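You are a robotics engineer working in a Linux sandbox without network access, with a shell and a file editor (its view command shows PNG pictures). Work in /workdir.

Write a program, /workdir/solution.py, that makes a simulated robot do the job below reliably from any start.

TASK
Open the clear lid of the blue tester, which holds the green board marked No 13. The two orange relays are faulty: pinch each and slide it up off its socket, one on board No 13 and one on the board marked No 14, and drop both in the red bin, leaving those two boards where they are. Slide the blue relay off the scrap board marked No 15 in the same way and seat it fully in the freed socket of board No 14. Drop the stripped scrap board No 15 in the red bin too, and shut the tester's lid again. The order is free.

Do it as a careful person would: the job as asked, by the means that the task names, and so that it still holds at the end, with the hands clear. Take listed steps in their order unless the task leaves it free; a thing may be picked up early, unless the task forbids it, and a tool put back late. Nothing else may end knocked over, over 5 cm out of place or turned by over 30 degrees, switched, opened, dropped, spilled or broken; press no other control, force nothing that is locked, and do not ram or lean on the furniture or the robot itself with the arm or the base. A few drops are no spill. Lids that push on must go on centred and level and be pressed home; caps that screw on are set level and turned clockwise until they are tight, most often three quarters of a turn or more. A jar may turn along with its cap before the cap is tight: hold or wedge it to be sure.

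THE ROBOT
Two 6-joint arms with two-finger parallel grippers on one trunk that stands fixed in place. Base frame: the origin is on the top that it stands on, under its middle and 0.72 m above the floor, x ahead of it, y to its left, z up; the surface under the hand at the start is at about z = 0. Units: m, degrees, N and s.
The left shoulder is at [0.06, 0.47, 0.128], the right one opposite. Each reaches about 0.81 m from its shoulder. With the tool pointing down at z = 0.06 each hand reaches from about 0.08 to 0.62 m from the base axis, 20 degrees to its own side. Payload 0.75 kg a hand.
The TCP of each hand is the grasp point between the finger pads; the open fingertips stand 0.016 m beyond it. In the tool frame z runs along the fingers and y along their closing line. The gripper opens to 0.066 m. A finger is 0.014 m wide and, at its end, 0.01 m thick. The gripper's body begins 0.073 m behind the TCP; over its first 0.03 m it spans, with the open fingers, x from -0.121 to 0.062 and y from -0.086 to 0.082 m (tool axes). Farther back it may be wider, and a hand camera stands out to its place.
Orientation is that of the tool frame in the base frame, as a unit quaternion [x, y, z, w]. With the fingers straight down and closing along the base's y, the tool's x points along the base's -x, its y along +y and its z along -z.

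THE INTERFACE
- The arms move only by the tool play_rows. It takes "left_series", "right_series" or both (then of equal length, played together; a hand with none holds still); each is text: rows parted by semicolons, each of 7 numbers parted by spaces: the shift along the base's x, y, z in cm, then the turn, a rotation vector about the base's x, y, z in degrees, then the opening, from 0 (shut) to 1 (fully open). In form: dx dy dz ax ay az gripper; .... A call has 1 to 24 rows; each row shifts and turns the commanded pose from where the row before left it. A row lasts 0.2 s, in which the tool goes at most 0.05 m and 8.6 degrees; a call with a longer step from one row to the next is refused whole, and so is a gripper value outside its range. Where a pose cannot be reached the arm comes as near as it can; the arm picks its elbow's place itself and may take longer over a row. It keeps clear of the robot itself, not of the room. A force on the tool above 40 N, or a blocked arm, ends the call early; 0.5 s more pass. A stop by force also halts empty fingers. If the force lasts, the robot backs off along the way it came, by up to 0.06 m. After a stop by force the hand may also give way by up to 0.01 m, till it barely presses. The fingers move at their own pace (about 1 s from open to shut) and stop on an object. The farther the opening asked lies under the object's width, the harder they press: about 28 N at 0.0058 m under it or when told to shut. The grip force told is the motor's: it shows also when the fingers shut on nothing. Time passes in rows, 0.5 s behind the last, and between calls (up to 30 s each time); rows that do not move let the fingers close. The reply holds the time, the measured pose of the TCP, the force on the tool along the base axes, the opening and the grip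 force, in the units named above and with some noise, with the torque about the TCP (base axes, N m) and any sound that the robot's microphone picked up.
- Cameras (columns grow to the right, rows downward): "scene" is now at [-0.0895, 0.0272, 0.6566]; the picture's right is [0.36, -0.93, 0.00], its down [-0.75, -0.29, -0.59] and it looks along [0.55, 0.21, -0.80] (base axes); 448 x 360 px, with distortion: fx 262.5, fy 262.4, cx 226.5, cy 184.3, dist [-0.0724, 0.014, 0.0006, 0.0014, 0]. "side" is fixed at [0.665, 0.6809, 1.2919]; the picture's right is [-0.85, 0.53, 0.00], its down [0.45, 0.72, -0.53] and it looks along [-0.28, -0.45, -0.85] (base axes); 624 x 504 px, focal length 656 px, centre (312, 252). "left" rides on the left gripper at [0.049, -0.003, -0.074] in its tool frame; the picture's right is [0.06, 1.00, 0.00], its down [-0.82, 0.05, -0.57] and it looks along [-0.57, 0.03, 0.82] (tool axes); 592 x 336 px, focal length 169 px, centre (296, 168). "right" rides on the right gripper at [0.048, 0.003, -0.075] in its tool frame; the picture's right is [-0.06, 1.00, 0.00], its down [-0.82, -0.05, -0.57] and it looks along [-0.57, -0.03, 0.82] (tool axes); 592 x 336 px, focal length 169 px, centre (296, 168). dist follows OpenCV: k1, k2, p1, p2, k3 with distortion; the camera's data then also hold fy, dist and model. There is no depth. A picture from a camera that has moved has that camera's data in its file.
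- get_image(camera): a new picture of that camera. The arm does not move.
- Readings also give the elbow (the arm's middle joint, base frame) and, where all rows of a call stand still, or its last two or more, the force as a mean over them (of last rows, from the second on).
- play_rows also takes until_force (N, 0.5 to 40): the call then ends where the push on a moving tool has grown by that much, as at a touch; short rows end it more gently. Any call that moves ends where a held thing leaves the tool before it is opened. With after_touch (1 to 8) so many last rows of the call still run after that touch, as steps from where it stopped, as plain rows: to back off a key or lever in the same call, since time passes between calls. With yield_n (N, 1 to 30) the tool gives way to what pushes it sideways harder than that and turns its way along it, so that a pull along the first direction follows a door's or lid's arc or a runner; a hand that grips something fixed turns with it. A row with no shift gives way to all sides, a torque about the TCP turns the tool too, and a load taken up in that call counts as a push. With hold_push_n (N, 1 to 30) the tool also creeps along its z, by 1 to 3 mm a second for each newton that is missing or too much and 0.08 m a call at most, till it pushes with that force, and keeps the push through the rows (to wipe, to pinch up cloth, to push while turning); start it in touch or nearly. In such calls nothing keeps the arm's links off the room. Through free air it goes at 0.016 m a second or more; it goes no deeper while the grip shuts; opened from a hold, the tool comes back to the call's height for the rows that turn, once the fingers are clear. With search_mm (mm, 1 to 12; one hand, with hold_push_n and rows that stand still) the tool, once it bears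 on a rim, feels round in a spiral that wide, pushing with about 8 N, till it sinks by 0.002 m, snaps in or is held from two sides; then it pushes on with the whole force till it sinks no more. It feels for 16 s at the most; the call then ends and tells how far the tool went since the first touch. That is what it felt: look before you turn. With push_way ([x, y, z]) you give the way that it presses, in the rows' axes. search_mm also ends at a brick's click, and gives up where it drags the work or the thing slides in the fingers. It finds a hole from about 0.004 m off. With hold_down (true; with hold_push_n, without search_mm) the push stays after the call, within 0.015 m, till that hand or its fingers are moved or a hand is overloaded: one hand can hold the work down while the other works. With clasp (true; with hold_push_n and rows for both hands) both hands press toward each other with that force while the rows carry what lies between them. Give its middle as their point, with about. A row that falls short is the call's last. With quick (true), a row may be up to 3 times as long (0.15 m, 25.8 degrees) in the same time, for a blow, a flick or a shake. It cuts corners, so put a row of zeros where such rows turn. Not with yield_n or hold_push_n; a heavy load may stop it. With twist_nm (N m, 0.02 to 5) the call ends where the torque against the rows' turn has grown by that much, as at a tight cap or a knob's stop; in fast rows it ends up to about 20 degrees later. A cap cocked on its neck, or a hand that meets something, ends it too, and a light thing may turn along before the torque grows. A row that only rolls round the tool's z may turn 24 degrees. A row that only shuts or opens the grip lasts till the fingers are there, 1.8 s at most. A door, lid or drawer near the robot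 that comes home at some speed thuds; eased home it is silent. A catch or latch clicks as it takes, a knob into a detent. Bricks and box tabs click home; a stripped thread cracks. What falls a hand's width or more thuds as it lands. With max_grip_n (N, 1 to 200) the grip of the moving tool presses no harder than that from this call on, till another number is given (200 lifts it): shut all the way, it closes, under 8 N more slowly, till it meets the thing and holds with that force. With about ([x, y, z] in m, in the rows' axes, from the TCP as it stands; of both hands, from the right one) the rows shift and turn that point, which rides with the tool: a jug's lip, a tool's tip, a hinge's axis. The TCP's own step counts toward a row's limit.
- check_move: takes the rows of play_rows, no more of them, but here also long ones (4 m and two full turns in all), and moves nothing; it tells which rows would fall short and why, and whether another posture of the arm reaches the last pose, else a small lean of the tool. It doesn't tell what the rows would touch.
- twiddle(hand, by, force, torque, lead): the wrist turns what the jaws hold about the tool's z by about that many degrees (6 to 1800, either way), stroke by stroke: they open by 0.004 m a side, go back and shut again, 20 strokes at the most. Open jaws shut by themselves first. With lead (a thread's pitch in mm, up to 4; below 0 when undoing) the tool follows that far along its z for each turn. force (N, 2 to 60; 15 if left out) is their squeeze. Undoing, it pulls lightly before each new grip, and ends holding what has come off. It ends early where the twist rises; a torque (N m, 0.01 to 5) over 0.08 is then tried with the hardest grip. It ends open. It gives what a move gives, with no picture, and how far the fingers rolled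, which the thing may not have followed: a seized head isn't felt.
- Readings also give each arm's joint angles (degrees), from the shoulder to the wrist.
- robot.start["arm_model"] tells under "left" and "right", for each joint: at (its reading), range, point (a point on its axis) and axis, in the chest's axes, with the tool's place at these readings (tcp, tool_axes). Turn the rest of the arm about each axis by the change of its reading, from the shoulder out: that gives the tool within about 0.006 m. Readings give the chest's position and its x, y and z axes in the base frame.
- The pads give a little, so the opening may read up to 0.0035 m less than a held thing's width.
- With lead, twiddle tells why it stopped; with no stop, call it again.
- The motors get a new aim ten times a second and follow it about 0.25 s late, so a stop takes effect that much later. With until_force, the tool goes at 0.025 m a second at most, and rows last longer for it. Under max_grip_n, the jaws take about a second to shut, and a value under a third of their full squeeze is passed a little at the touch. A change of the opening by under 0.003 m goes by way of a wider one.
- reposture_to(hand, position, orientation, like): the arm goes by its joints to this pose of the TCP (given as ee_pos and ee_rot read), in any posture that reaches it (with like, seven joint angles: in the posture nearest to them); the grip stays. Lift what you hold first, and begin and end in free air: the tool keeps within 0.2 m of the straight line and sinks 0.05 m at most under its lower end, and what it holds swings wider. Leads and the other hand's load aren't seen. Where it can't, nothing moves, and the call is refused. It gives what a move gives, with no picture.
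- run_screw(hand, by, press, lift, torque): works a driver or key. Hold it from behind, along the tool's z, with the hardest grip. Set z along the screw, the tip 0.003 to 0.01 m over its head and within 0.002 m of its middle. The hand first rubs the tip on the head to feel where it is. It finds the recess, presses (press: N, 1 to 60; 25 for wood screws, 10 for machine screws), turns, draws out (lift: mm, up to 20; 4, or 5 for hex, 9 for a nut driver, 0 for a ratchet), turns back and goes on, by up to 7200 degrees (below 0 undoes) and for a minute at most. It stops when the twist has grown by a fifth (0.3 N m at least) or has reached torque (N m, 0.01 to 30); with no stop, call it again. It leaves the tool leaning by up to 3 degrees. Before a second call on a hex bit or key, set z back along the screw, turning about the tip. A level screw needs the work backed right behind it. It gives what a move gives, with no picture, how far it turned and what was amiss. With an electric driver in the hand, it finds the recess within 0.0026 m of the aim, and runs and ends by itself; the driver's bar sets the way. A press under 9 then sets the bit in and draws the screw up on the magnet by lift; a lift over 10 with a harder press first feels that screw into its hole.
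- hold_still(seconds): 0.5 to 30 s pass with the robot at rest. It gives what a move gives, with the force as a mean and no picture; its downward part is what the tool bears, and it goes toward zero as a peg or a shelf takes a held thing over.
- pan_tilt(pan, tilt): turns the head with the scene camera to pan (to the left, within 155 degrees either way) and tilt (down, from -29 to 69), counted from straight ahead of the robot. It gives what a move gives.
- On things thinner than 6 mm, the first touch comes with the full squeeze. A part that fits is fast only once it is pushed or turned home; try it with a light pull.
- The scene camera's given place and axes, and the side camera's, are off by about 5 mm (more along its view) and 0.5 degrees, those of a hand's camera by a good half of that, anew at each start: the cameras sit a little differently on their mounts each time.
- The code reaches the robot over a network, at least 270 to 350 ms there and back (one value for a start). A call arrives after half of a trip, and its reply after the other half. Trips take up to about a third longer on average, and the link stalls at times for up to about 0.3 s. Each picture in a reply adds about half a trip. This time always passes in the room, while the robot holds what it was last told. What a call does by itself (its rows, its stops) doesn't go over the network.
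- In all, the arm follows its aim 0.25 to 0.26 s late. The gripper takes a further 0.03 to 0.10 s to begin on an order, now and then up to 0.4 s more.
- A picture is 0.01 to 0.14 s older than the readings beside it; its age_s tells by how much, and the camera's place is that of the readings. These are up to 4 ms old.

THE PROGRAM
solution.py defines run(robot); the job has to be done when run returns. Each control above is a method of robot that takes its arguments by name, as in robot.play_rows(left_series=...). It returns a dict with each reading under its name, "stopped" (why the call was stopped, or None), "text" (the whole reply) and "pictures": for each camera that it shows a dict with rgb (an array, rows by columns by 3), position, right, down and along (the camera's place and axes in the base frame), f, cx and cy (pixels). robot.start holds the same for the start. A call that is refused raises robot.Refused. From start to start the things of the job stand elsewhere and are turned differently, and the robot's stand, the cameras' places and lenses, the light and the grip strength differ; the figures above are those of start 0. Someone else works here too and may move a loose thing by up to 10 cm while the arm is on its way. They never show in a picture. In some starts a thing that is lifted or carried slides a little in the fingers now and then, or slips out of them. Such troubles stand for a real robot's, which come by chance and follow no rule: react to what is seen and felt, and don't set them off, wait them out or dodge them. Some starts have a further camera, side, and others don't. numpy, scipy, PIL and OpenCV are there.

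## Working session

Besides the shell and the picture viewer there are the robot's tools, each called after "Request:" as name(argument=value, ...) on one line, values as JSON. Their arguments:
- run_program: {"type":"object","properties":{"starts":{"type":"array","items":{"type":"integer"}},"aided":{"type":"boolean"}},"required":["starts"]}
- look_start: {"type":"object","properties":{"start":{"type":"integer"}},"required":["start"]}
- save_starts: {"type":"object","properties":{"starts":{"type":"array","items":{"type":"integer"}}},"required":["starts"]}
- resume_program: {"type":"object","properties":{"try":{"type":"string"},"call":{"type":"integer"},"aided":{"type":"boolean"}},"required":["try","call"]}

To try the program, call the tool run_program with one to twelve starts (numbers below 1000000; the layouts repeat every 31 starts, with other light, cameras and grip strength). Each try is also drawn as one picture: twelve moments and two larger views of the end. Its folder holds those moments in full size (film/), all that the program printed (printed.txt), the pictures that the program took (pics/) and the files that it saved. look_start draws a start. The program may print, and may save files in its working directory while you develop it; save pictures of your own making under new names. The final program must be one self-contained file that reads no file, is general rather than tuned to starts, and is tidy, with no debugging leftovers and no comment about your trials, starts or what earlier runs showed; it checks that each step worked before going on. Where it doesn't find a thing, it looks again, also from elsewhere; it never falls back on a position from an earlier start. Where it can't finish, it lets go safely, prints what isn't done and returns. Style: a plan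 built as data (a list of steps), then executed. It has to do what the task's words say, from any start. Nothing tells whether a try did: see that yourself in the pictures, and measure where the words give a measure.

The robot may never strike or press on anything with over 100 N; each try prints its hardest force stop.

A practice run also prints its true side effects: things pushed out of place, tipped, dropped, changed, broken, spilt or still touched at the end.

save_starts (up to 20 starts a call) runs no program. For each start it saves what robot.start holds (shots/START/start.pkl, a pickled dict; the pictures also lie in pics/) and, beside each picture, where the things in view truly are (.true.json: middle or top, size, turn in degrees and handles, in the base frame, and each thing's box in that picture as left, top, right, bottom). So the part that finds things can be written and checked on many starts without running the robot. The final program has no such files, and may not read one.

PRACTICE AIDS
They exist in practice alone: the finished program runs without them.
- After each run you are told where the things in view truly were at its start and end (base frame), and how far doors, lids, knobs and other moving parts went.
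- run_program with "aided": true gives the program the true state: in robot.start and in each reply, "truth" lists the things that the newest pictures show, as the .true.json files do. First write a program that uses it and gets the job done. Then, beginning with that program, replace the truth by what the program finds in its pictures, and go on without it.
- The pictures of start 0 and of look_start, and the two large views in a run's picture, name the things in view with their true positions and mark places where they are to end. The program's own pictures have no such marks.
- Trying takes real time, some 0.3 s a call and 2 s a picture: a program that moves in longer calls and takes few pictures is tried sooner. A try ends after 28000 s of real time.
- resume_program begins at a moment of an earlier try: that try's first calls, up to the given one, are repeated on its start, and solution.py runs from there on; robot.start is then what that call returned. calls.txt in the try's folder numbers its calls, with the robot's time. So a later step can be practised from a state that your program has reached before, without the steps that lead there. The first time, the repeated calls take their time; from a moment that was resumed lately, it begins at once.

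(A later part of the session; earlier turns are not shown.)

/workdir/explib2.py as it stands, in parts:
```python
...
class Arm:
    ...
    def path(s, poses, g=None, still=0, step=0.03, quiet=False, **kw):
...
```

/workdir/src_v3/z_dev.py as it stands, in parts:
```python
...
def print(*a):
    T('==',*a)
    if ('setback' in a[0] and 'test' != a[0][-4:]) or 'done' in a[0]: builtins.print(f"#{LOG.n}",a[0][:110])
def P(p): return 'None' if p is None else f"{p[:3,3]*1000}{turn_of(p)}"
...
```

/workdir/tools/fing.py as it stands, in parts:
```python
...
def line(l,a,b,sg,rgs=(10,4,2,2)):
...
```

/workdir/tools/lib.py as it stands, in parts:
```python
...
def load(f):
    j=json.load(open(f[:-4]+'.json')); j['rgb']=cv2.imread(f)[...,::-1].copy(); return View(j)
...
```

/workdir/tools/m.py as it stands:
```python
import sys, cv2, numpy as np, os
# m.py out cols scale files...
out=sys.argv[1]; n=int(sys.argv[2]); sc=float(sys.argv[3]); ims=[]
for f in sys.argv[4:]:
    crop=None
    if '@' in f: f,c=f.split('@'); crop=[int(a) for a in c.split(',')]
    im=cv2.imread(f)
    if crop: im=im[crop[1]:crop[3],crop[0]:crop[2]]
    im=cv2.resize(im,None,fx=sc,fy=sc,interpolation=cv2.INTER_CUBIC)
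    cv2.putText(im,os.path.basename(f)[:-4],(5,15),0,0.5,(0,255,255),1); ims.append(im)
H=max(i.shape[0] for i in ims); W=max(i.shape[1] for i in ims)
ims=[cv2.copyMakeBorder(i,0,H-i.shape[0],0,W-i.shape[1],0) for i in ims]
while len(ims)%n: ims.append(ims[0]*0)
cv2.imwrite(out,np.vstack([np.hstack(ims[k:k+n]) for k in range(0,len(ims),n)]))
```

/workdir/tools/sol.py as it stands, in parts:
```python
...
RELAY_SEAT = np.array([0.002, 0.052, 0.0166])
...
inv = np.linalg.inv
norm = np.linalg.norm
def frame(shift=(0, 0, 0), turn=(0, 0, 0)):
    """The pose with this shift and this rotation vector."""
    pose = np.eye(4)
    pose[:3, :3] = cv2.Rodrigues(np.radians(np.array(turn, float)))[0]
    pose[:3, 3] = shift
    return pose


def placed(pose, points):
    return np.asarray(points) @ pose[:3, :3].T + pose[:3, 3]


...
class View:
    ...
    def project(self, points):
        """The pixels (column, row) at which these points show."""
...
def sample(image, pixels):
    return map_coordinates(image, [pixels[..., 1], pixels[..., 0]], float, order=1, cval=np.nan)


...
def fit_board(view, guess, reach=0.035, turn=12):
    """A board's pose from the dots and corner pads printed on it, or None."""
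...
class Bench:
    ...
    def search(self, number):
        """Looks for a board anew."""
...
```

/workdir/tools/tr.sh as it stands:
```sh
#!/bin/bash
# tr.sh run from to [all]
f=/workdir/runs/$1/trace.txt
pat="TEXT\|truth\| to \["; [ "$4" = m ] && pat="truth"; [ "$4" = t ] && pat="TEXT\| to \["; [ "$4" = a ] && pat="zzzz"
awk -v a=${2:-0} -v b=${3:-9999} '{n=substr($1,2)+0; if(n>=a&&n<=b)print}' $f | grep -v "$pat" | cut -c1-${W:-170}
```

```bash
cd /workdir; grep -v "TEXT\| to \[" runs/014_start1/trace.txt | awk '{n=substr($1,2)+0; if(n>=83)print}' | sed -E 's/relay\[0.392, 0.422, 0.069\]-90.0\/0//; s/relay\[0.282, -0.066, 0.019\]-178.0\/180//; s/circu.*//' | awk '{k=$0; sub(/^#[0-9]+ t[0-9]+/,"",k); if(k!=p)print; p=k}' | cut -c1-120; ls runs/014_start1/pics/*left.png | xargs -n1 basename | tr '\n' ' '
```

```text
#83 t192       truth   relay[0.307, 0.199, 0.016]134.0/90 
#83 t192 ==   setback: test
#88 t203       truth   relay[0.307, 0.199, 0.016]134.0/90 
#88 t203     board 74 [-0.7 -0.3  0.1][-0.1 -0.   0.5]
#88 t203     label None
#90 t209       truth   relay[0.307, 0.199, 0.016]134.0/90 
#94 t216     stray [310.2 201.   11.7][-5.9  1.  62.6]
#96 t220       truth   relay[0.307, 0.199, 0.016]134.0/90 
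#96 t220     label None
#99 t229       truth   relay[0.307, 0.199, 0.016]134.0/90 
#114 t265       truth   relay[0.187, 0.252, 0.015]-177.0/180 
#132 t303     stray [191.1 254.9  15.1][ 0.4 -4.2 92. ]
#134 t306       truth   relay[0.187, 0.252, 0.015]-177.0/180 
#134 t306     label None
#137 t315       truth   relay[0.187, 0.252, 0.015]-177.0/180 
#151 t346       truth   relay[0.176, 0.251, 0.015]180.0/180 
#155 t354     stray [180.6 252.9  14.1][-1.2 -2.6 88.6]
#157 t357       truth   relay[0.176, 0.251, 0.015]180.0/180 
#157 t357     label None
#160 t365       truth   relay[0.176, 0.251, 0.015]180.0/180 
#173 t395       truth   relay[0.186, 0.251, 0.015]-179.0/180 
#177 t403     stray [189.9 253.2  14.8][ 1.  -4.3 90.3]
#179 t406       truth   relay[0.186, 0.251, 0.015]-179.0/180 
#179 t406     label None
#183 t421       truth   relay[0.186, 0.251, 0.015]-179.0/180 
#197 t458       truth   relay[0.196, 0.252, 0.015]1.0/180 
#201 t466     stray [199.3 254.2  15.4][ 0.8 -4.1 89.6]
#203 t470       truth   relay[0.196, 0.252, 0.015]1.0/180 
#203 t470     label None
#206 t478       truth   relay[0.196, 0.252, 0.015]1.0/180 
#219 t507       truth   relay[0.176, 0.252, 0.015]1.0/180 
#227 t523     stray [180.  254.2  14.3][ 0.8 -3.9 89.9]
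#229 t526       truth   relay[0.176, 0.252, 0.015]1.0/180 
#229 t526     label None
#233 t541       truth   relay[0.176, 0.252, 0.015]1.0/180 
#247 t579       truth   relay[0.201, 0.252, 0.015]-179.0/180 
#251 t587     stray [204.  254.8  15.7][ 1.5 -4.9 90. ]
#253 t591       truth   relay[0.201, 0.252, 0.015]-179.0/180 
#253 t591     label None
#256 t598       truth   relay[0.201, 0.252, 0.015]-179.0/180 
#267 t625 ==   setback: the blue relay could not be set upright
#270 t630 == see that the blue relay is still seated
#273 t637       truth   relay[0.19, 0.251, 0.015]-179.0/180 
#273 t637     board 71 [-0.3 -0.   0.2][ 0.1 -0.1  0. ]
#273 t637     label None
#275 t642       truth   relay[0.19, 0.251, 0.015]-179.0/180 
#283 t657     stray [193.4 253.9  14.8][ 0.8 -4.  89.7]
#285 t660       truth   relay[0.19, 0.251, 0.015]-179.0/180 
#285 t660     label None
#289 t674       truth   relay[0.19, 0.251, 0.015]-179.0/180 
#303 t711       truth   relay[0.197, 0.253, 0.015]1.0/180 
#307 t719     stray [200.  256.1  15.8][ 1.1 -4.4 89.9]
#309 t722       truth   relay[0.197, 0.253, 0.015]1.0/180 
#309 t722     label None
#312 t730       truth   relay[0.197, 0.253, 0.015]1.0/180 
#325 t759       truth   relay[0.19, 0.25, 0.015]1.0/180 
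#333 t775     stray [193.5 253.   14.2][ 1.3 -4.6 90.1]
#335 t778       truth   relay[0.19, 0.25, 0.015]1.0/180 
#335 t778     label None
#338 t786       truth   relay[0.19, 0.25, 0.015]1.0/180 
#351 t815       truth   relay[0.189, 0.251, 0.015]1.0/180 
#355 t822     stray [192.9 253.3  14.9][-0.1 -3.3 89.8]
#357 t826       truth   relay[0.189, 0.251, 0.015]1.0/180 
#357 t826     label None
#360 t833       truth   relay[0.189, 0.251, 0.015]1.0/180 
#373 t862       truth   relay[0.188, 0.251, 0.015]1.0/180 
#377 t871     stray [191.  253.5  14.7][ 0.7 -4.4 90.2]
#379 t874       truth   relay[0.188, 0.251, 0.015]1.0/180 
#379 t874     label None
#383 t889       truth   relay[0.188, 0.251, 0.015]1.0/180 
#397 t925       truth   relay[0.199, 0.252, 0.015]-179.0/180 
#409 t949     stray [201.6 255.1  15.8][ 1.4 -4.9 90.1]
#411 t953       truth   relay[0.199, 0.252, 0.015]-179.0/180 
#411 t953     label None
#414 t961       truth   relay[0.199, 0.252, 0.015]-179.0/180 
#427 t991       truth   relay[0.191, 0.252, 0.015]-179.0/180 
#431 t999     stray [194.7 254.1  14.8][ 0.7 -4.  89.5]
#433 t1003       truth   relay[0.191, 0.252, 0.015]-179.0/180 
#433 t1003     label None
#437 t1016       truth   relay[0.191, 0.252, 0.015]-179.0/180 
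#449 t1050 ==   setback: the blue relay could not be set upright
#452 t1055 == take the hand clear
#454 t1060 == Not done: seat the blue relay on board No 14; see that the blue relay is still seated
000_left.png 006_left.png 011_left.png 016_left.png 017_left.png 024_left.png 027_left.png 035_left.png 040_left.png 046_left.png 048_left.png 054_left.png 056_left.png 065_left.png 076_left.png 080_left.png 082_left.png 085_left.png 088_left.png 091_left.png 109_left.png 113_left.png 115_left.png 117_left.png 121_left.png 123_left.png 140_left.png 142_left.png 144_left.png 147_left.png 149_left.png 151_left.png 153_left.png 156_left.png 158_left.png 160_left.png 164_left.png 166_left.png 181_left.png 183_left.png 185_left.png 189_left.png 191_left.png 205_left.png 207_left.png 209_left.png 214_left.png 216_left.png 231_left.png 233_left.png 235_left.png 238_left.png 240_left.png 254_left.png 256_left.png 258_left.png 260_left.png 262_left.png 267_left.png 269_left.png 284_left.png 286_left.png 288_left.png 291_left.png 293_left.png 309_left.png 313_left.png 315_left.png 317_left.png 319_left.png 321_left.png 325_left.png 328_left.png 342_left.png 344_left.png 346_left.png 349_left.png 351_left.png 365_left.png 367_left.png 369_left.png 371_left.png 373_left.png 376_left.png 378_left.png 392_left.png 394_left.png 396_left.png 399_left.png 401_left.png 415_left.png 417_left.png 419_left.png 423_left.png 425_left.png 440_left.png 442_left.png 444_left.png 446_left.png 448_left.png 450_left.png 452_left.png 455_left.png 457_left.png 471_left.png 473_left.png 475_left.png 479_left.png 481_left.png 
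```

```bash
cd /workdir; W=130 tools/tr.sh 014_start1 96 112 m | grep -v TEXT;  W=130 tools/tr.sh 014_start1 134 150 m | grep -v TEXT; P=runs/014_start1/pics; python tools/m.py view/a.png 3 1 $P/115_left.png $P/117_left.png $P/123_left.png $P/142_left.png $P/144_left.png $P/158_left.png $P/160_left.png $P/164_left.png $P/166_left.png
```

```text
#96 t220     label None
#96 t220     label None
#96 t220     label None
#96 t220     label None
#97 t228  to [343.5 188.5  77.3] lean 27 err [-0.4 -0.2 -1.5][0.3 0.2 0. ] op 65.8
#100 t232  to [327.3 193.7  51.3] lean 30 err [-0.3 -0.6 -1. ][ 0.2 -0.  -0.1] op 65.8
#102 t235  to [316.  197.5  29.4] lean 29 err [-0.2  0.2 -1.7][0.1 0.  0. ] op 65.8
#103 t237  to [316.  197.5  29.4] lean 29 err [ 0.4 -0.7 -0.7][-0.   0.1 -0.2] op 65.8
#105 t241  to [316.3 196.9  32.8] lean 29 err [ 0.7 -0.5 -1.6][-0.1 -0.1  0. ] op 49.5
#106 t243  to [316.3 196.9  37.8] lean 29 err [-0.1  0.6 -0.4][ 0.2  0.2 -0. ] op 49.5
#107 t246  to [316.3 196.9  46.8] lean 29 err [ 1.  -0.4 -1.5][ 0.1 -0.1 -0.1] op 49.5
#109 t256  to [180.  250.   49.9] lean 48 err [-0.7  0.4 -0. ][-0.2  0.3  0.4] op 49.5
#110 t258  to [180.  250.   29.9] lean 48 err [ 0.5 -1.8  4.7][-0.8 -0.5  0. ] op 49.6
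#112 t262  to [142.7 248.9  67.5] lean 48 err [-1.4 -0.4  3.7][-1.   0.4  0. ] op 65.4
#134 t306     label None
#134 t306     label None
#134 t306     label None
#134 t306     label None
#135 t314  to [151.3 250.2  78.4] lean 38 err [-1.5 -0.5 -0.2][0.2 0.2 0.1] op 65.4
#138 t318  to [177.4 248.6  53.8] lean 38 err [-2.  -0.   0.7][ 0.1  0.2 -0. ] op 65.4
#140 t321  to [191.7 250.3  34.1] lean 38 err [-1.2  0.9 -1.2][ 0.2 -0.  -0.2] op 65.4
#141 t323  to [191.7 250.3  34.1] lean 38 err [-0.1  0.2  0.3][-0.1  0.1  0.3] op 65.4
#143 t327  to [191.9 250.1  38.5] lean 38 err [-0.7 -0.7 -0.9][ 0.1  0.1 -0.2] op 49.0
#144 t329  to [191.9 250.1  43.5] lean 38 err [-0.5  0.1  0.4][-0.1 -0.   0.2] op 49.0
#145 t332  to [191.9 250.1  52.5] lean 38 err [0.5 0.8 0.2][ 0.2 -0.1  0.2] op 49.0
#146 t336  to [180. 250.  54.] lean 48 err [-1.1 -2.1  1.4][-0.8  0.4 -0.1] op 49.0
#147 t338  to [180. 250.  34.] lean 48 err [ 0.3 -2.3  3.3][-0.2 -0.1 -0.5] op 49.0
#149 t343  to [143.  248.   70.8] lean 48 err [-0.  -1.2 -0.6][-0.1  0.1 -0. ] op 65.1
#150 t346  to [143.  246.8 190. ] lean 48 err [0.5 1.1 0.9][-0.4 -0.  -0.2] op 65.1
```

View /workdir/view/a.png

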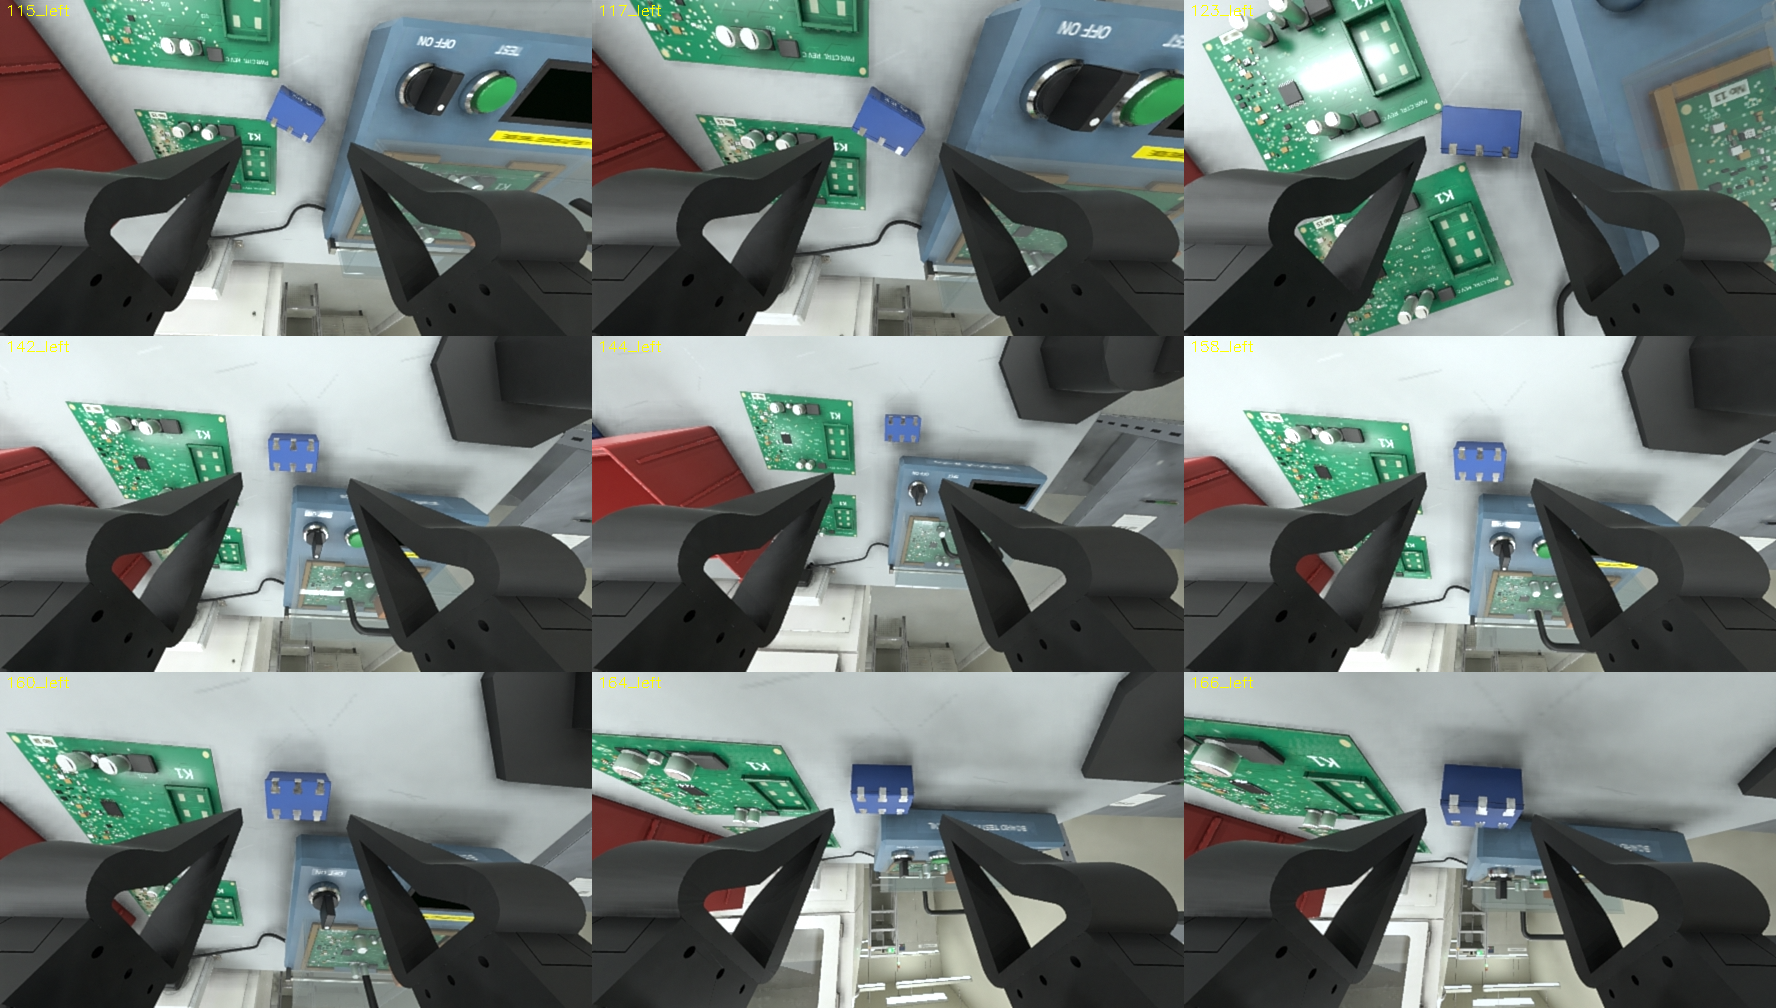

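```bash
cd /workdir; cat > tools/tt.sh <<'E'
#!/bin/bash
# compact truth trace: tt.sh run from to
grep -v "TEXT\| to \[" /workdir/runs/$1/trace.txt | awk -v a=$2 -v b=${3:-9999} '{n=substr($1,2)+0; if(n>=a&&n<=b)print}' | sed -E 's/relay\[0.39[0-9], 0.(42|47|52)[0-9], 0.069\]-90.0\/0//; s/relay\[[0-9.]+, -[0-9.]+, 0.0[123][0-9]?\][-0-9.]+\/[0-9]+//g' | sed -E "${SED:-s/circu.*//}" | awk '{k=$0; sub(/^#[0-9]+ t[0-9]+/,"",k); if(k!=p&&k!=t)print; p=k; if(k~/truth/)t=k}' | cut -c1-${W:-130}
E
chmod +x tools/tt.sh; tools/tt.sh 014_start2 83 130; echo; tools/tt.sh 014_start17 115 150; echo; tools/tt.sh 014_start12 129 260; for r in 2 17 12; do ls runs/014_start$r/pics/*left.png | xargs -n1 basename | sed 's/_left.png//' | tr '\n' ' '; echo; done
```

```text
#84 t195       truth   relay[0.229, 0.224, 0.015]167.0/180 
#84 t195 ==   setback: test
#89 t206     board 70 [-0.  -0.1 -0.2][-0.  0. -0.]
#89 t206     label None
#121 t286     stray None
#121 t286 ==   setback: the blue relay was not found
#124 t291 == see that the blue relay is still seated
#127 t296     board 69 [-0.  -0.   0.3][ 0. -0. -0.]
#127 t296     label None

#116 t261       truth   relay[0.293, 0.149, 0.016]-117.0/178 
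#116 t261 ==   setback: test
#121 t272     board 64 [-0.6  0.1 -0.3][-0.1 -0.1  0.1]
#121 t272     label None
#141 t314     stray None
#141 t314 ==   setback: the blue relay was not found
#144 t320 == see that the blue relay is still seated
#147 t326     board 66 [0.3 0.1 0.1][ 0.1 -0.1  0. ]
#147 t326     label None

#130 t277       truth   relay[0.416, 0.322, 0.016]-31.0/90 
#130 t277 ==   setback: test
#135 t288     board 72 [-0.1  0.2 -0.1][ 0.  0. -0.]
#135 t288     label None
#151 t328     stray [416.5 329.   12.1][  6.8   8.9 -35. ]
#153 t332     label None
#173 t381       truth   relay[0.286, 0.068, 0.016]-174.0/90 
#177 t390     stray [262.9 -45.9 114.6][-4. -4. -2.]
#179 t394     label None
#187 t412 ==   setback: the fingers are empty
#193 t425     board 73 [ 0.1 -0.2  0.3][-0.  -0.1 -0. ]
#193 t425     label None
#199 t439     stray [298.   64.6  -0.3][-12.6  16.1  81.4]
#201 t443     label None
#210 t467       truth   relay[0.292, 0.054, 0.016]30.0/90 
#216 t485 ==   setback: the fingers are empty
#222 t501       truth   relay[0.294, 0.037, 0.016]85.0/90 
#222 t501     board 66 [-0.9 -0.9 -0.1][-0.1  0.2 -0.2]
#222 t501     label None
#232 t524     stray [304.9  36.1   7.1][50.9 29.5 94.5]
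#234 t527     label None
#234 t527 ==   setback: no grip is within reach
#239 t540     board 69 [ 1.2  0.4 -0.1][ 0.  -0.2  0.2]
#239 t540     label None
#245 t555     stray [257.  -75.6  97.8][ -3.7 -33.2  20.2]
#247 t559     label None
#247 t559 ==   setback: no grip is within reach
#252 t571     board 67 [-0.1  0.2  0.3][ 0.1 -0.   0. ]
#252 t571     label None
#258 t585     stray [252.8 -61.3 106.7][-38.   -0.8  -4.2]
#260 t589     label None
#260 t589 ==   setback: no grip is within reach
000 006 012 016 017 024 027 035 040 046 048 055 058 065 076 080 082 085 087 091 093 112 116 118 121 123 126 128 130 133 135 137 139 142 144 146 149 155 160 162 164 166 169 171 173 175 178 180 182 184 187 189 
000 006 012 015 016 023 026 034 039 045 047 054 057 064 075 079 081 084 086 091 093 113 117 119 121 124 128 131 147 152 154 156 158 161 163 165 167 170 176 181 183 185 187 190 192 194 196 198 
000 006 009 014 015 022 025 033 045 048 052 054 066 071 073 079 081 089 100 104 106 109 112 115 130 135 137 139 144 146 161 166 168 170 173 175 177 180 182 185 187 206 208 210 214 217 226 230 232 234 239 244 257 261 263 265 267 269 275 279 281 283 288 293 295 297 302 306 308 310 315 319 321 323 326 329 339 343 345 347 349 351 354 357 368 372 374 376 380 382 397 399 401 404 407 415 420 422 424 426 429 431 438 443 445 447 449 451 453 455 457 459 461 465 470 478 482 484 486 489 493 504 509 511 513 515 517 519 521 526 530 532 534 536 540 545 557 561 563 565 567 569 572 574 591 593 595 597 599 601 603 605 607 610 612 618 622 624 626 629 631 645 647 649 651 653 656 658 666 670 672 674 677 682 689 693 695 697 699 701 706 710 712 719 723 725 727 729 731 734 739 750 754 756 758 761 764 774 778 780 782 785 787 797 801 803 805 808 810 817 821 823 825 828 830 840 844 846 848 852 854 868 870 872 876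 881 
```

```bash
cd /workdir; P=runs/014_start2/pics; Q=runs/014_start17/pics; R=runs/014_start12/pics; python tools/m.py view/a.png 3 1 $P/116_left.png $P/118_left.png $P/121_left.png $Q/152_left.png $Q/154_left.png $Q/156_left.png $R/206_left.png $R/208_left.png $R/210_left.png $R/230_left.png $R/232_left.png $R/234_left.png
```

```text
(no output)
```

View /workdir/view/a.png

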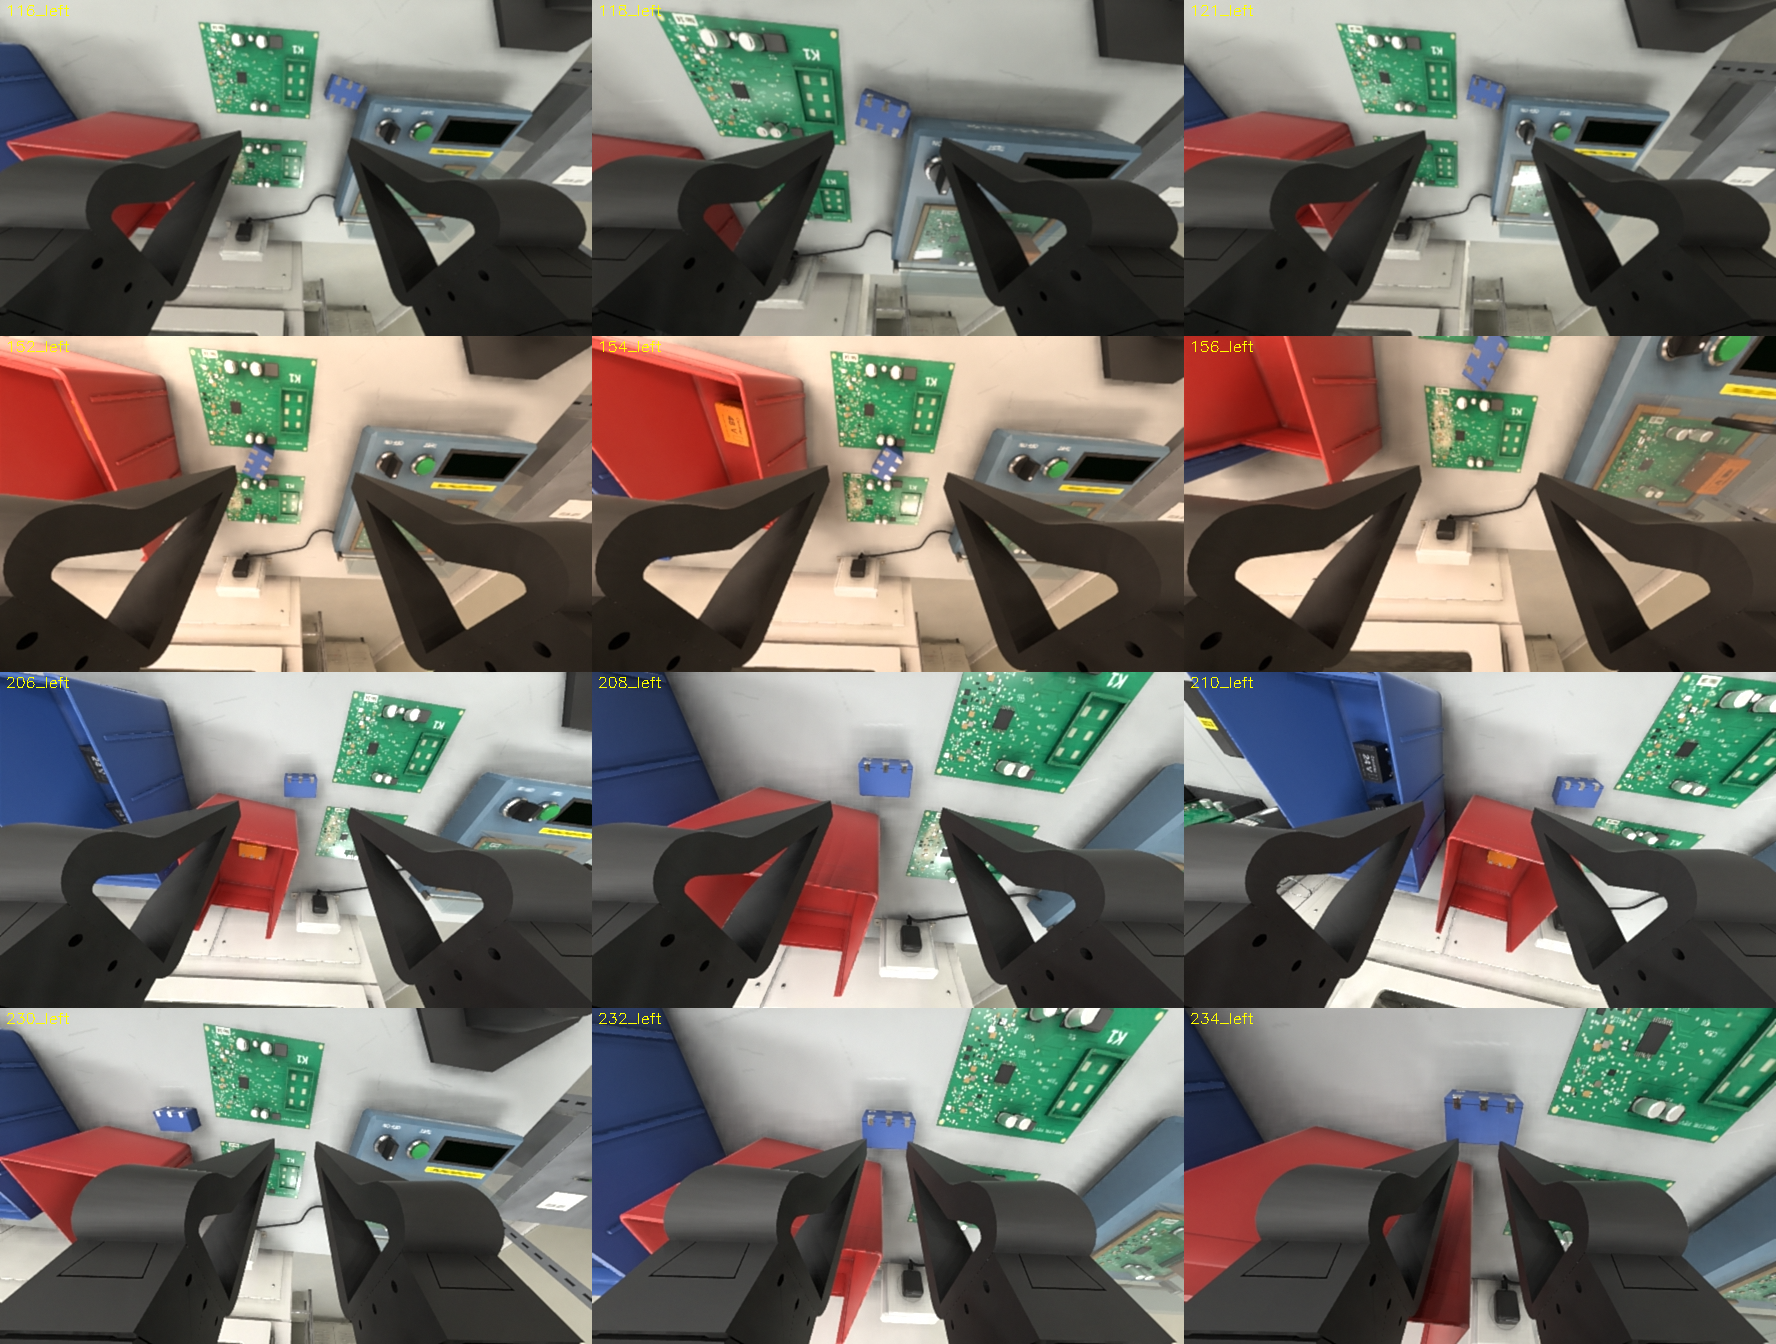

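```bash
cd /workdir; cat tools/lib.py; cat tools/ed.py; cat > /tmp/c1.py <<'E'
import sys; sys.path.insert(0,'/workdir/tools')
from lib import *
import glob
from PIL import Image
def cast(rgb):
    rgb=rgb.reshape(-1,3).astype(float); ok=(rgb.min(1)>25)&(rgb.max(1)<245)
    return np.median(rgb[ok]/rgb[ok].mean(1,keepdims=True),0)
for d in sorted(glob.glob('/workdir/runs/01[2345]_start*')):
    fs=sorted(glob.glob(d+'/pics/*left.png'))
    c=[cast(np.array(Image.open(f))[...,:3]) for f in fs[:40]]
    print(d[-11:],np.round(c[0],2),np.round(np.median(c,0),2),np.round(np.std(c,0),3), np.round(cast(np.array(Image.open(d+'/pics/000_scene.png'))[...,:3]),2))
E
python /tmp/c1.py
```

```text
import sys,json,glob,cv2,numpy as np
sys.path.insert(0,'/workdir/tools')
from sol import *
np.set_printoptions(precision=1,suppress=True,linewidth=200)
def load(f):
    j=json.load(open(f[:-4]+'.json')); j['rgb']=cv2.imread(f)[...,::-1].copy(); return View(j)
def draw(view,solids,sc=3,col=(255,0,255),im=None):
    if im is None: im=cv2.resize(view.rgb[...,::-1].astype(np.uint8),None,fx=sc,fy=sc,interpolation=cv2.INTER_CUBIC)
    for s in solids:
        p=(view.project(s)+0.5)*sc-0.5
        for a in range(8):
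            for b in (1,2,4):
                if not a&b: cv2.line(im,tuple(np.int32(p[a]*16)),tuple(np.int32(p[a|b]*16)),col,1,cv2.LINE_AA,4)
    return im
def box(lo,hi): lo=np.array(lo); hi=np.array(hi); return (lo+hi)/2+CORNERS*(hi-lo)/2
H,V,A,J,Z=['/workdir/src/'+n for n in('a_head.py','b_vision.py','c_arm.py','d_job.py','z_dev.py')]
def sub(path, old, new, n=1):
    s=open(path).read()
    assert s.count(old)>=1, (path, old[:60])
    open(path,'w').write(s.replace(old,new,n))
def cut(path, start, end, new):
    s=open(path).read(); a=s.index(start); b=s.index(end,a) if end else len(s)
    open(path,'w').write(s[:a]+new+s[b:])
012_start10 [1. 1. 1.] [1. 1. 1.] [0. 0. 0.] [1. 1. 1.]
012_start11 [1.1 1.  0.9] [1.1 1.  0.9] [0. 0. 0.] [1.1 1.  0.9]
012_start12 [1. 1. 1.] [1. 1. 1.] [0. 0. 0.] [1. 1. 1.]
012_start13 [1. 1. 1.] [1. 1. 1.] [0. 0. 0.] [0.9 1.  1. ]
012_start14 [1. 1. 1.] [1. 1. 1.] [0. 0. 0.] [1. 1. 1.]
/012_start2 [1.  1.  0.9] [1.  1.  0.9] [0. 0. 0.] [1. 1. 1.]
/012_start6 [1.1 1.  0.9] [1.1 1.  0.9] [0. 0. 0.] [1. 1. 1.]
/012_start9 [1.1 1.  0.9] [1.1 1.  0.9] [0. 0. 0.] [1.1 1.  0.9]
013_start12 [1. 1. 1.] [1. 1. 1.] [0. 0. 0.] [1. 1. 1.]
013_start15 [1. 1. 1.] [1. 1. 1.] [0. 0. 0.] [1. 1. 1.]
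013_start16 [1.  1.  0.9] [1. 1. 1.] [0. 0. 0.] [1. 1. 1.]
013_start17 [1.1 1.  0.8] [1.1 1.  0.8] [0. 0. 0.] [1.1 1.  0.9]
013_start18 [1. 1. 1.] [1. 1. 1.] [0. 0. 0.] [1. 1. 1.]
013_start19 [1.1 1.  0.9] [1.  1.  0.9] [0. 0. 0.] [1. 1. 1.]
/013_start2 [1.  1.  0.9] [1.  1.  0.9] [0. 0. 0.] [1. 1. 1.]
013_start20 [1. 1. 1.] [1. 1. 1.] [0. 0. 0.] [1.1 1.  0.9]
013_start21 [1. 1. 1.] [1. 1. 1.] [0. 0. 0.] [1. 1. 1.]
013_start22 [1. 1. 1.] [1. 1. 1.] [0. 0. 0.] [1. 1. 1.]
/014_start1 [1. 1. 1.] [1. 1. 1.] [0. 0. 0.] [1.1 1.  0.9]
014_start12 [1. 1. 1.] [1. 1. 1.] [0. 0. 0.] [1. 1. 1.]
014_start17 [1.1 1.  0.8] [1.1 1.  0.8] [0. 0. 0.] [1.1 1.  0.9]
/014_start2 [1.  1.  0.9] [1. 1. 1.] [0. 0. 0.] [1. 1. 1.]
015_start16 [1.  1.  0.9] [1.  1.  0.9] [0. 0. 0.] [1. 1. 1.]
015_start17 [1.1 1.  0.8] [1.1 1.  0.8] [0. 0. 0.] [1.1 1.  0.9]
015_start19 [1.1 1.  0.9] [1.1 1.  0.9] [0. 0. 0.] [1. 1. 1.]
015_start23 [1.1 1.  0.9] [1.1 1.  0.9] [0. 0. 0.] [1.  1.  0.9]
015_start24 [1.  1.  0.9] [1.  1.  0.9] [0. 0. 0.] [1.1 1.  0.9]
015_start25 [1. 1. 1.] [1. 1. 1.] [0. 0. 0.] [1. 1. 1.]
015_start26 [1. 1. 1.] [1. 1. 1.] [0. 0. 0.] [1.  1.  0.9]
015_start27 [1. 1. 1.] [1. 1. 1.] [0. 0. 0.] [1.1 1.  0.9]
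```

```bash
cd /workdir; nproc; cat > /tmp/c2.py <<'E'
import sys; sys.path.insert(0,'/workdir/tools')
from lib import *
import glob,pickle,re
from multiprocessing import Pool
def cast(rgb):
    rgb=rgb.reshape(-1,3).astype(float); ok=(rgb.min(1)>25)&(rgb.max(1)<245)
    return np.median(rgb[ok]/rgb[ok].mean(1,keepdims=True),0)
def one(d):
    t=open(d+'/trace.txt').read(); m=re.search(r'circu\[0.38, (0\.\d+), 0.01\]',t); Y=float(m.group(1))
    out=[]
    fs=sorted(glob.glob(d+'/pics/*left.png'))
    for f in fs[:32]:
        v=load(f); c=cast(v.rgb)
        for n,g in ((13,frame((0.39,Y+0.27,0.052))),(14,frame((0.22,Y,0))),(15,frame((0.38,Y,0)))):
            if norm(v.camera[:2,3]-g[:2,3])>0.2: continue
            p=fit_board(v,g)
            if p is not None: out.append((f,n,p,c))
    return out
ds=sorted(glob.glob('/workdir/runs/01[235]_start*'))
with Pool(8) as P: r=sum(P.map(one,ds),[])
pickle.dump(r,open('/tmp/fits.pkl','wb')); print(len(r))
E
time OMP_NUM_THREADS=1 python /tmp/c2.py
```

```text
2
Still running in the background as job /tmp/bash_jobs.1000/6ff52ac39a52 (pid 5639).
```

```bash
cd /workdir; cat /tmp/bash_jobs.1000/6ff52ac39a52/std*; cat > /tmp/c3.py <<'E'
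import sys; sys.path.insert(0,'/workdir/tools')
from lib import *
import pickle
r=pickle.load(open('/tmp/fits.pkl','rb'))
S={k:[] for k in('otop','oside','btop','bside','ttop','tside','cradle')}
def grid(lo,hi): return np.stack(np.meshgrid(*[np.linspace(a,b,7 if a!=b else 1) for a,b in zip(lo,hi)]),-1).reshape(-1,3)
def col(v,p,pts):
    px=v.project(placed(p,pts)); c=np.stack([sample(v.rgb[...,i],px) for i in range(3)],-1)
    if not np.isfinite(c).all(): return None
    return np.median(c,0)
for f,n,p,c in r:
    v=load(f); seat=p@frame(RELAY_SEAT); cam=placed(inv(seat),v.camera[:3,3])
    top=col(v,seat,grid((-.022,-.013,.015),(.022,.013,.015))); side=col(v,seat,grid((-.025,-.013,-.005),(-.025,.013,.012))) if cam[0]<-0.045 else None
    k='b' if n==15 else 'o'
    if top is not None and ((k=='o' and top[0]>top[2]+30) or (k=='b' and top[2]>top[1]+12)):
        S[k+'top'].append((top,c,f))
        if side is not None: S[k+'side'].append((side,c,f))
    if n==13:
        for key,pts in(('ttop',grid((-.15,-.11,0),(-.14,-.02,0))),('tside',grid((-.12,-.115,-.04),(0,-.115,-.015)) if placed(inv(p),v.camera[:3,3])[1]<-0.15 else None),('cradle',grid((-.064,.05,.004),(-.062,.075,.004)))):
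            if pts is None: continue
            x=col(v,p,pts)
            if x is not None and np.ptp(x)>20: S[key].append((x,c,f))
pickle.dump(S,open('/tmp/S.pkl','wb'))
import matplotlib; matplotlib.use('Agg'); import matplotlib.pyplot as plt
fig,ax=plt.subplots(1,2,figsize=(16,8))
for k,L in S.items():
    if not L: continue
    X=np.array([x for x,c,f in L]); C=np.array([c for x,c,f in L])
    for a,Z in zip(ax,(X,X/C)):
        m=Z.max(1)+20; a.scatter((Z[:,0]-Z[:,1])/m,(Z[:,2]-Z[:,1])/m,s=8,label=k); a.grid(True)
ax[0].legend(); ax[0].set_xlabel('r-g'); ax[0].set_ylabel('b-g'); plt.tight_layout(); plt.savefig('/workdir/view/a.png',dpi=80)
E
python /tmp/c3.py 2>&1 | tail -3
```

```text
real	12m9.054s
user	20m37.982s
sys	1m7.773s
2
659
    import matplotlib; matplotlib.use('Agg'); import matplotlib.pyplot as plt
    ^^^^^^^^^^^^^^^^^
ModuleNotFoundError: No module named 'matplotlib'
```

```bash
cd /workdir; cat > /tmp/c4.py <<'E'
import pickle,numpy as np,cv2
S=pickle.load(open('/tmp/S.pkl','rb'))
im=np.full((700,1400,3),255,np.uint8)
cols=dict(otop=(0,160,255),oside=(0,60,200),btop=(255,120,0),bside=(150,0,0),ttop=(0,180,0),tside=(0,80,0),cradle=(120,120,120))
for j in (0,1):
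    for g in np.arange(-0.8,0.81,0.2):
        cv2.line(im,(int(350+j*700+g*420),0),(int(350+j*700+g*420),700),(220,220,220)); cv2.line(im,(j*700,int(350-g*420)),(j*700+700,int(350-g*420)),(220,220,220))
        cv2.putText(im,'%.1f'%g,(int(350+j*700+g*420),690),0,0.4,(0,0,0)); cv2.putText(im,'%.1f'%g,(j*700,int(350-g*420)),0,0.4,(0,0,0))
for i,(k,L) in enumerate(S.items()):
    cv2.putText(im,k+' %d'%len(L),(520,20+18*i),0,0.6,cols[k])
    for x,c,f in L:
        for j,z in enumerate((x,x/c)):
            m=z.max()+20; cv2.circle(im,(int(350+j*700+(z[0]-z[1])/m*420),int(350-(z[2]-z[1])/m*420)),2,cols[k],-1)
cv2.imwrite('/workdir/view/a.png',im)
E
python /tmp/c4.py
```

```text
(no output)
```

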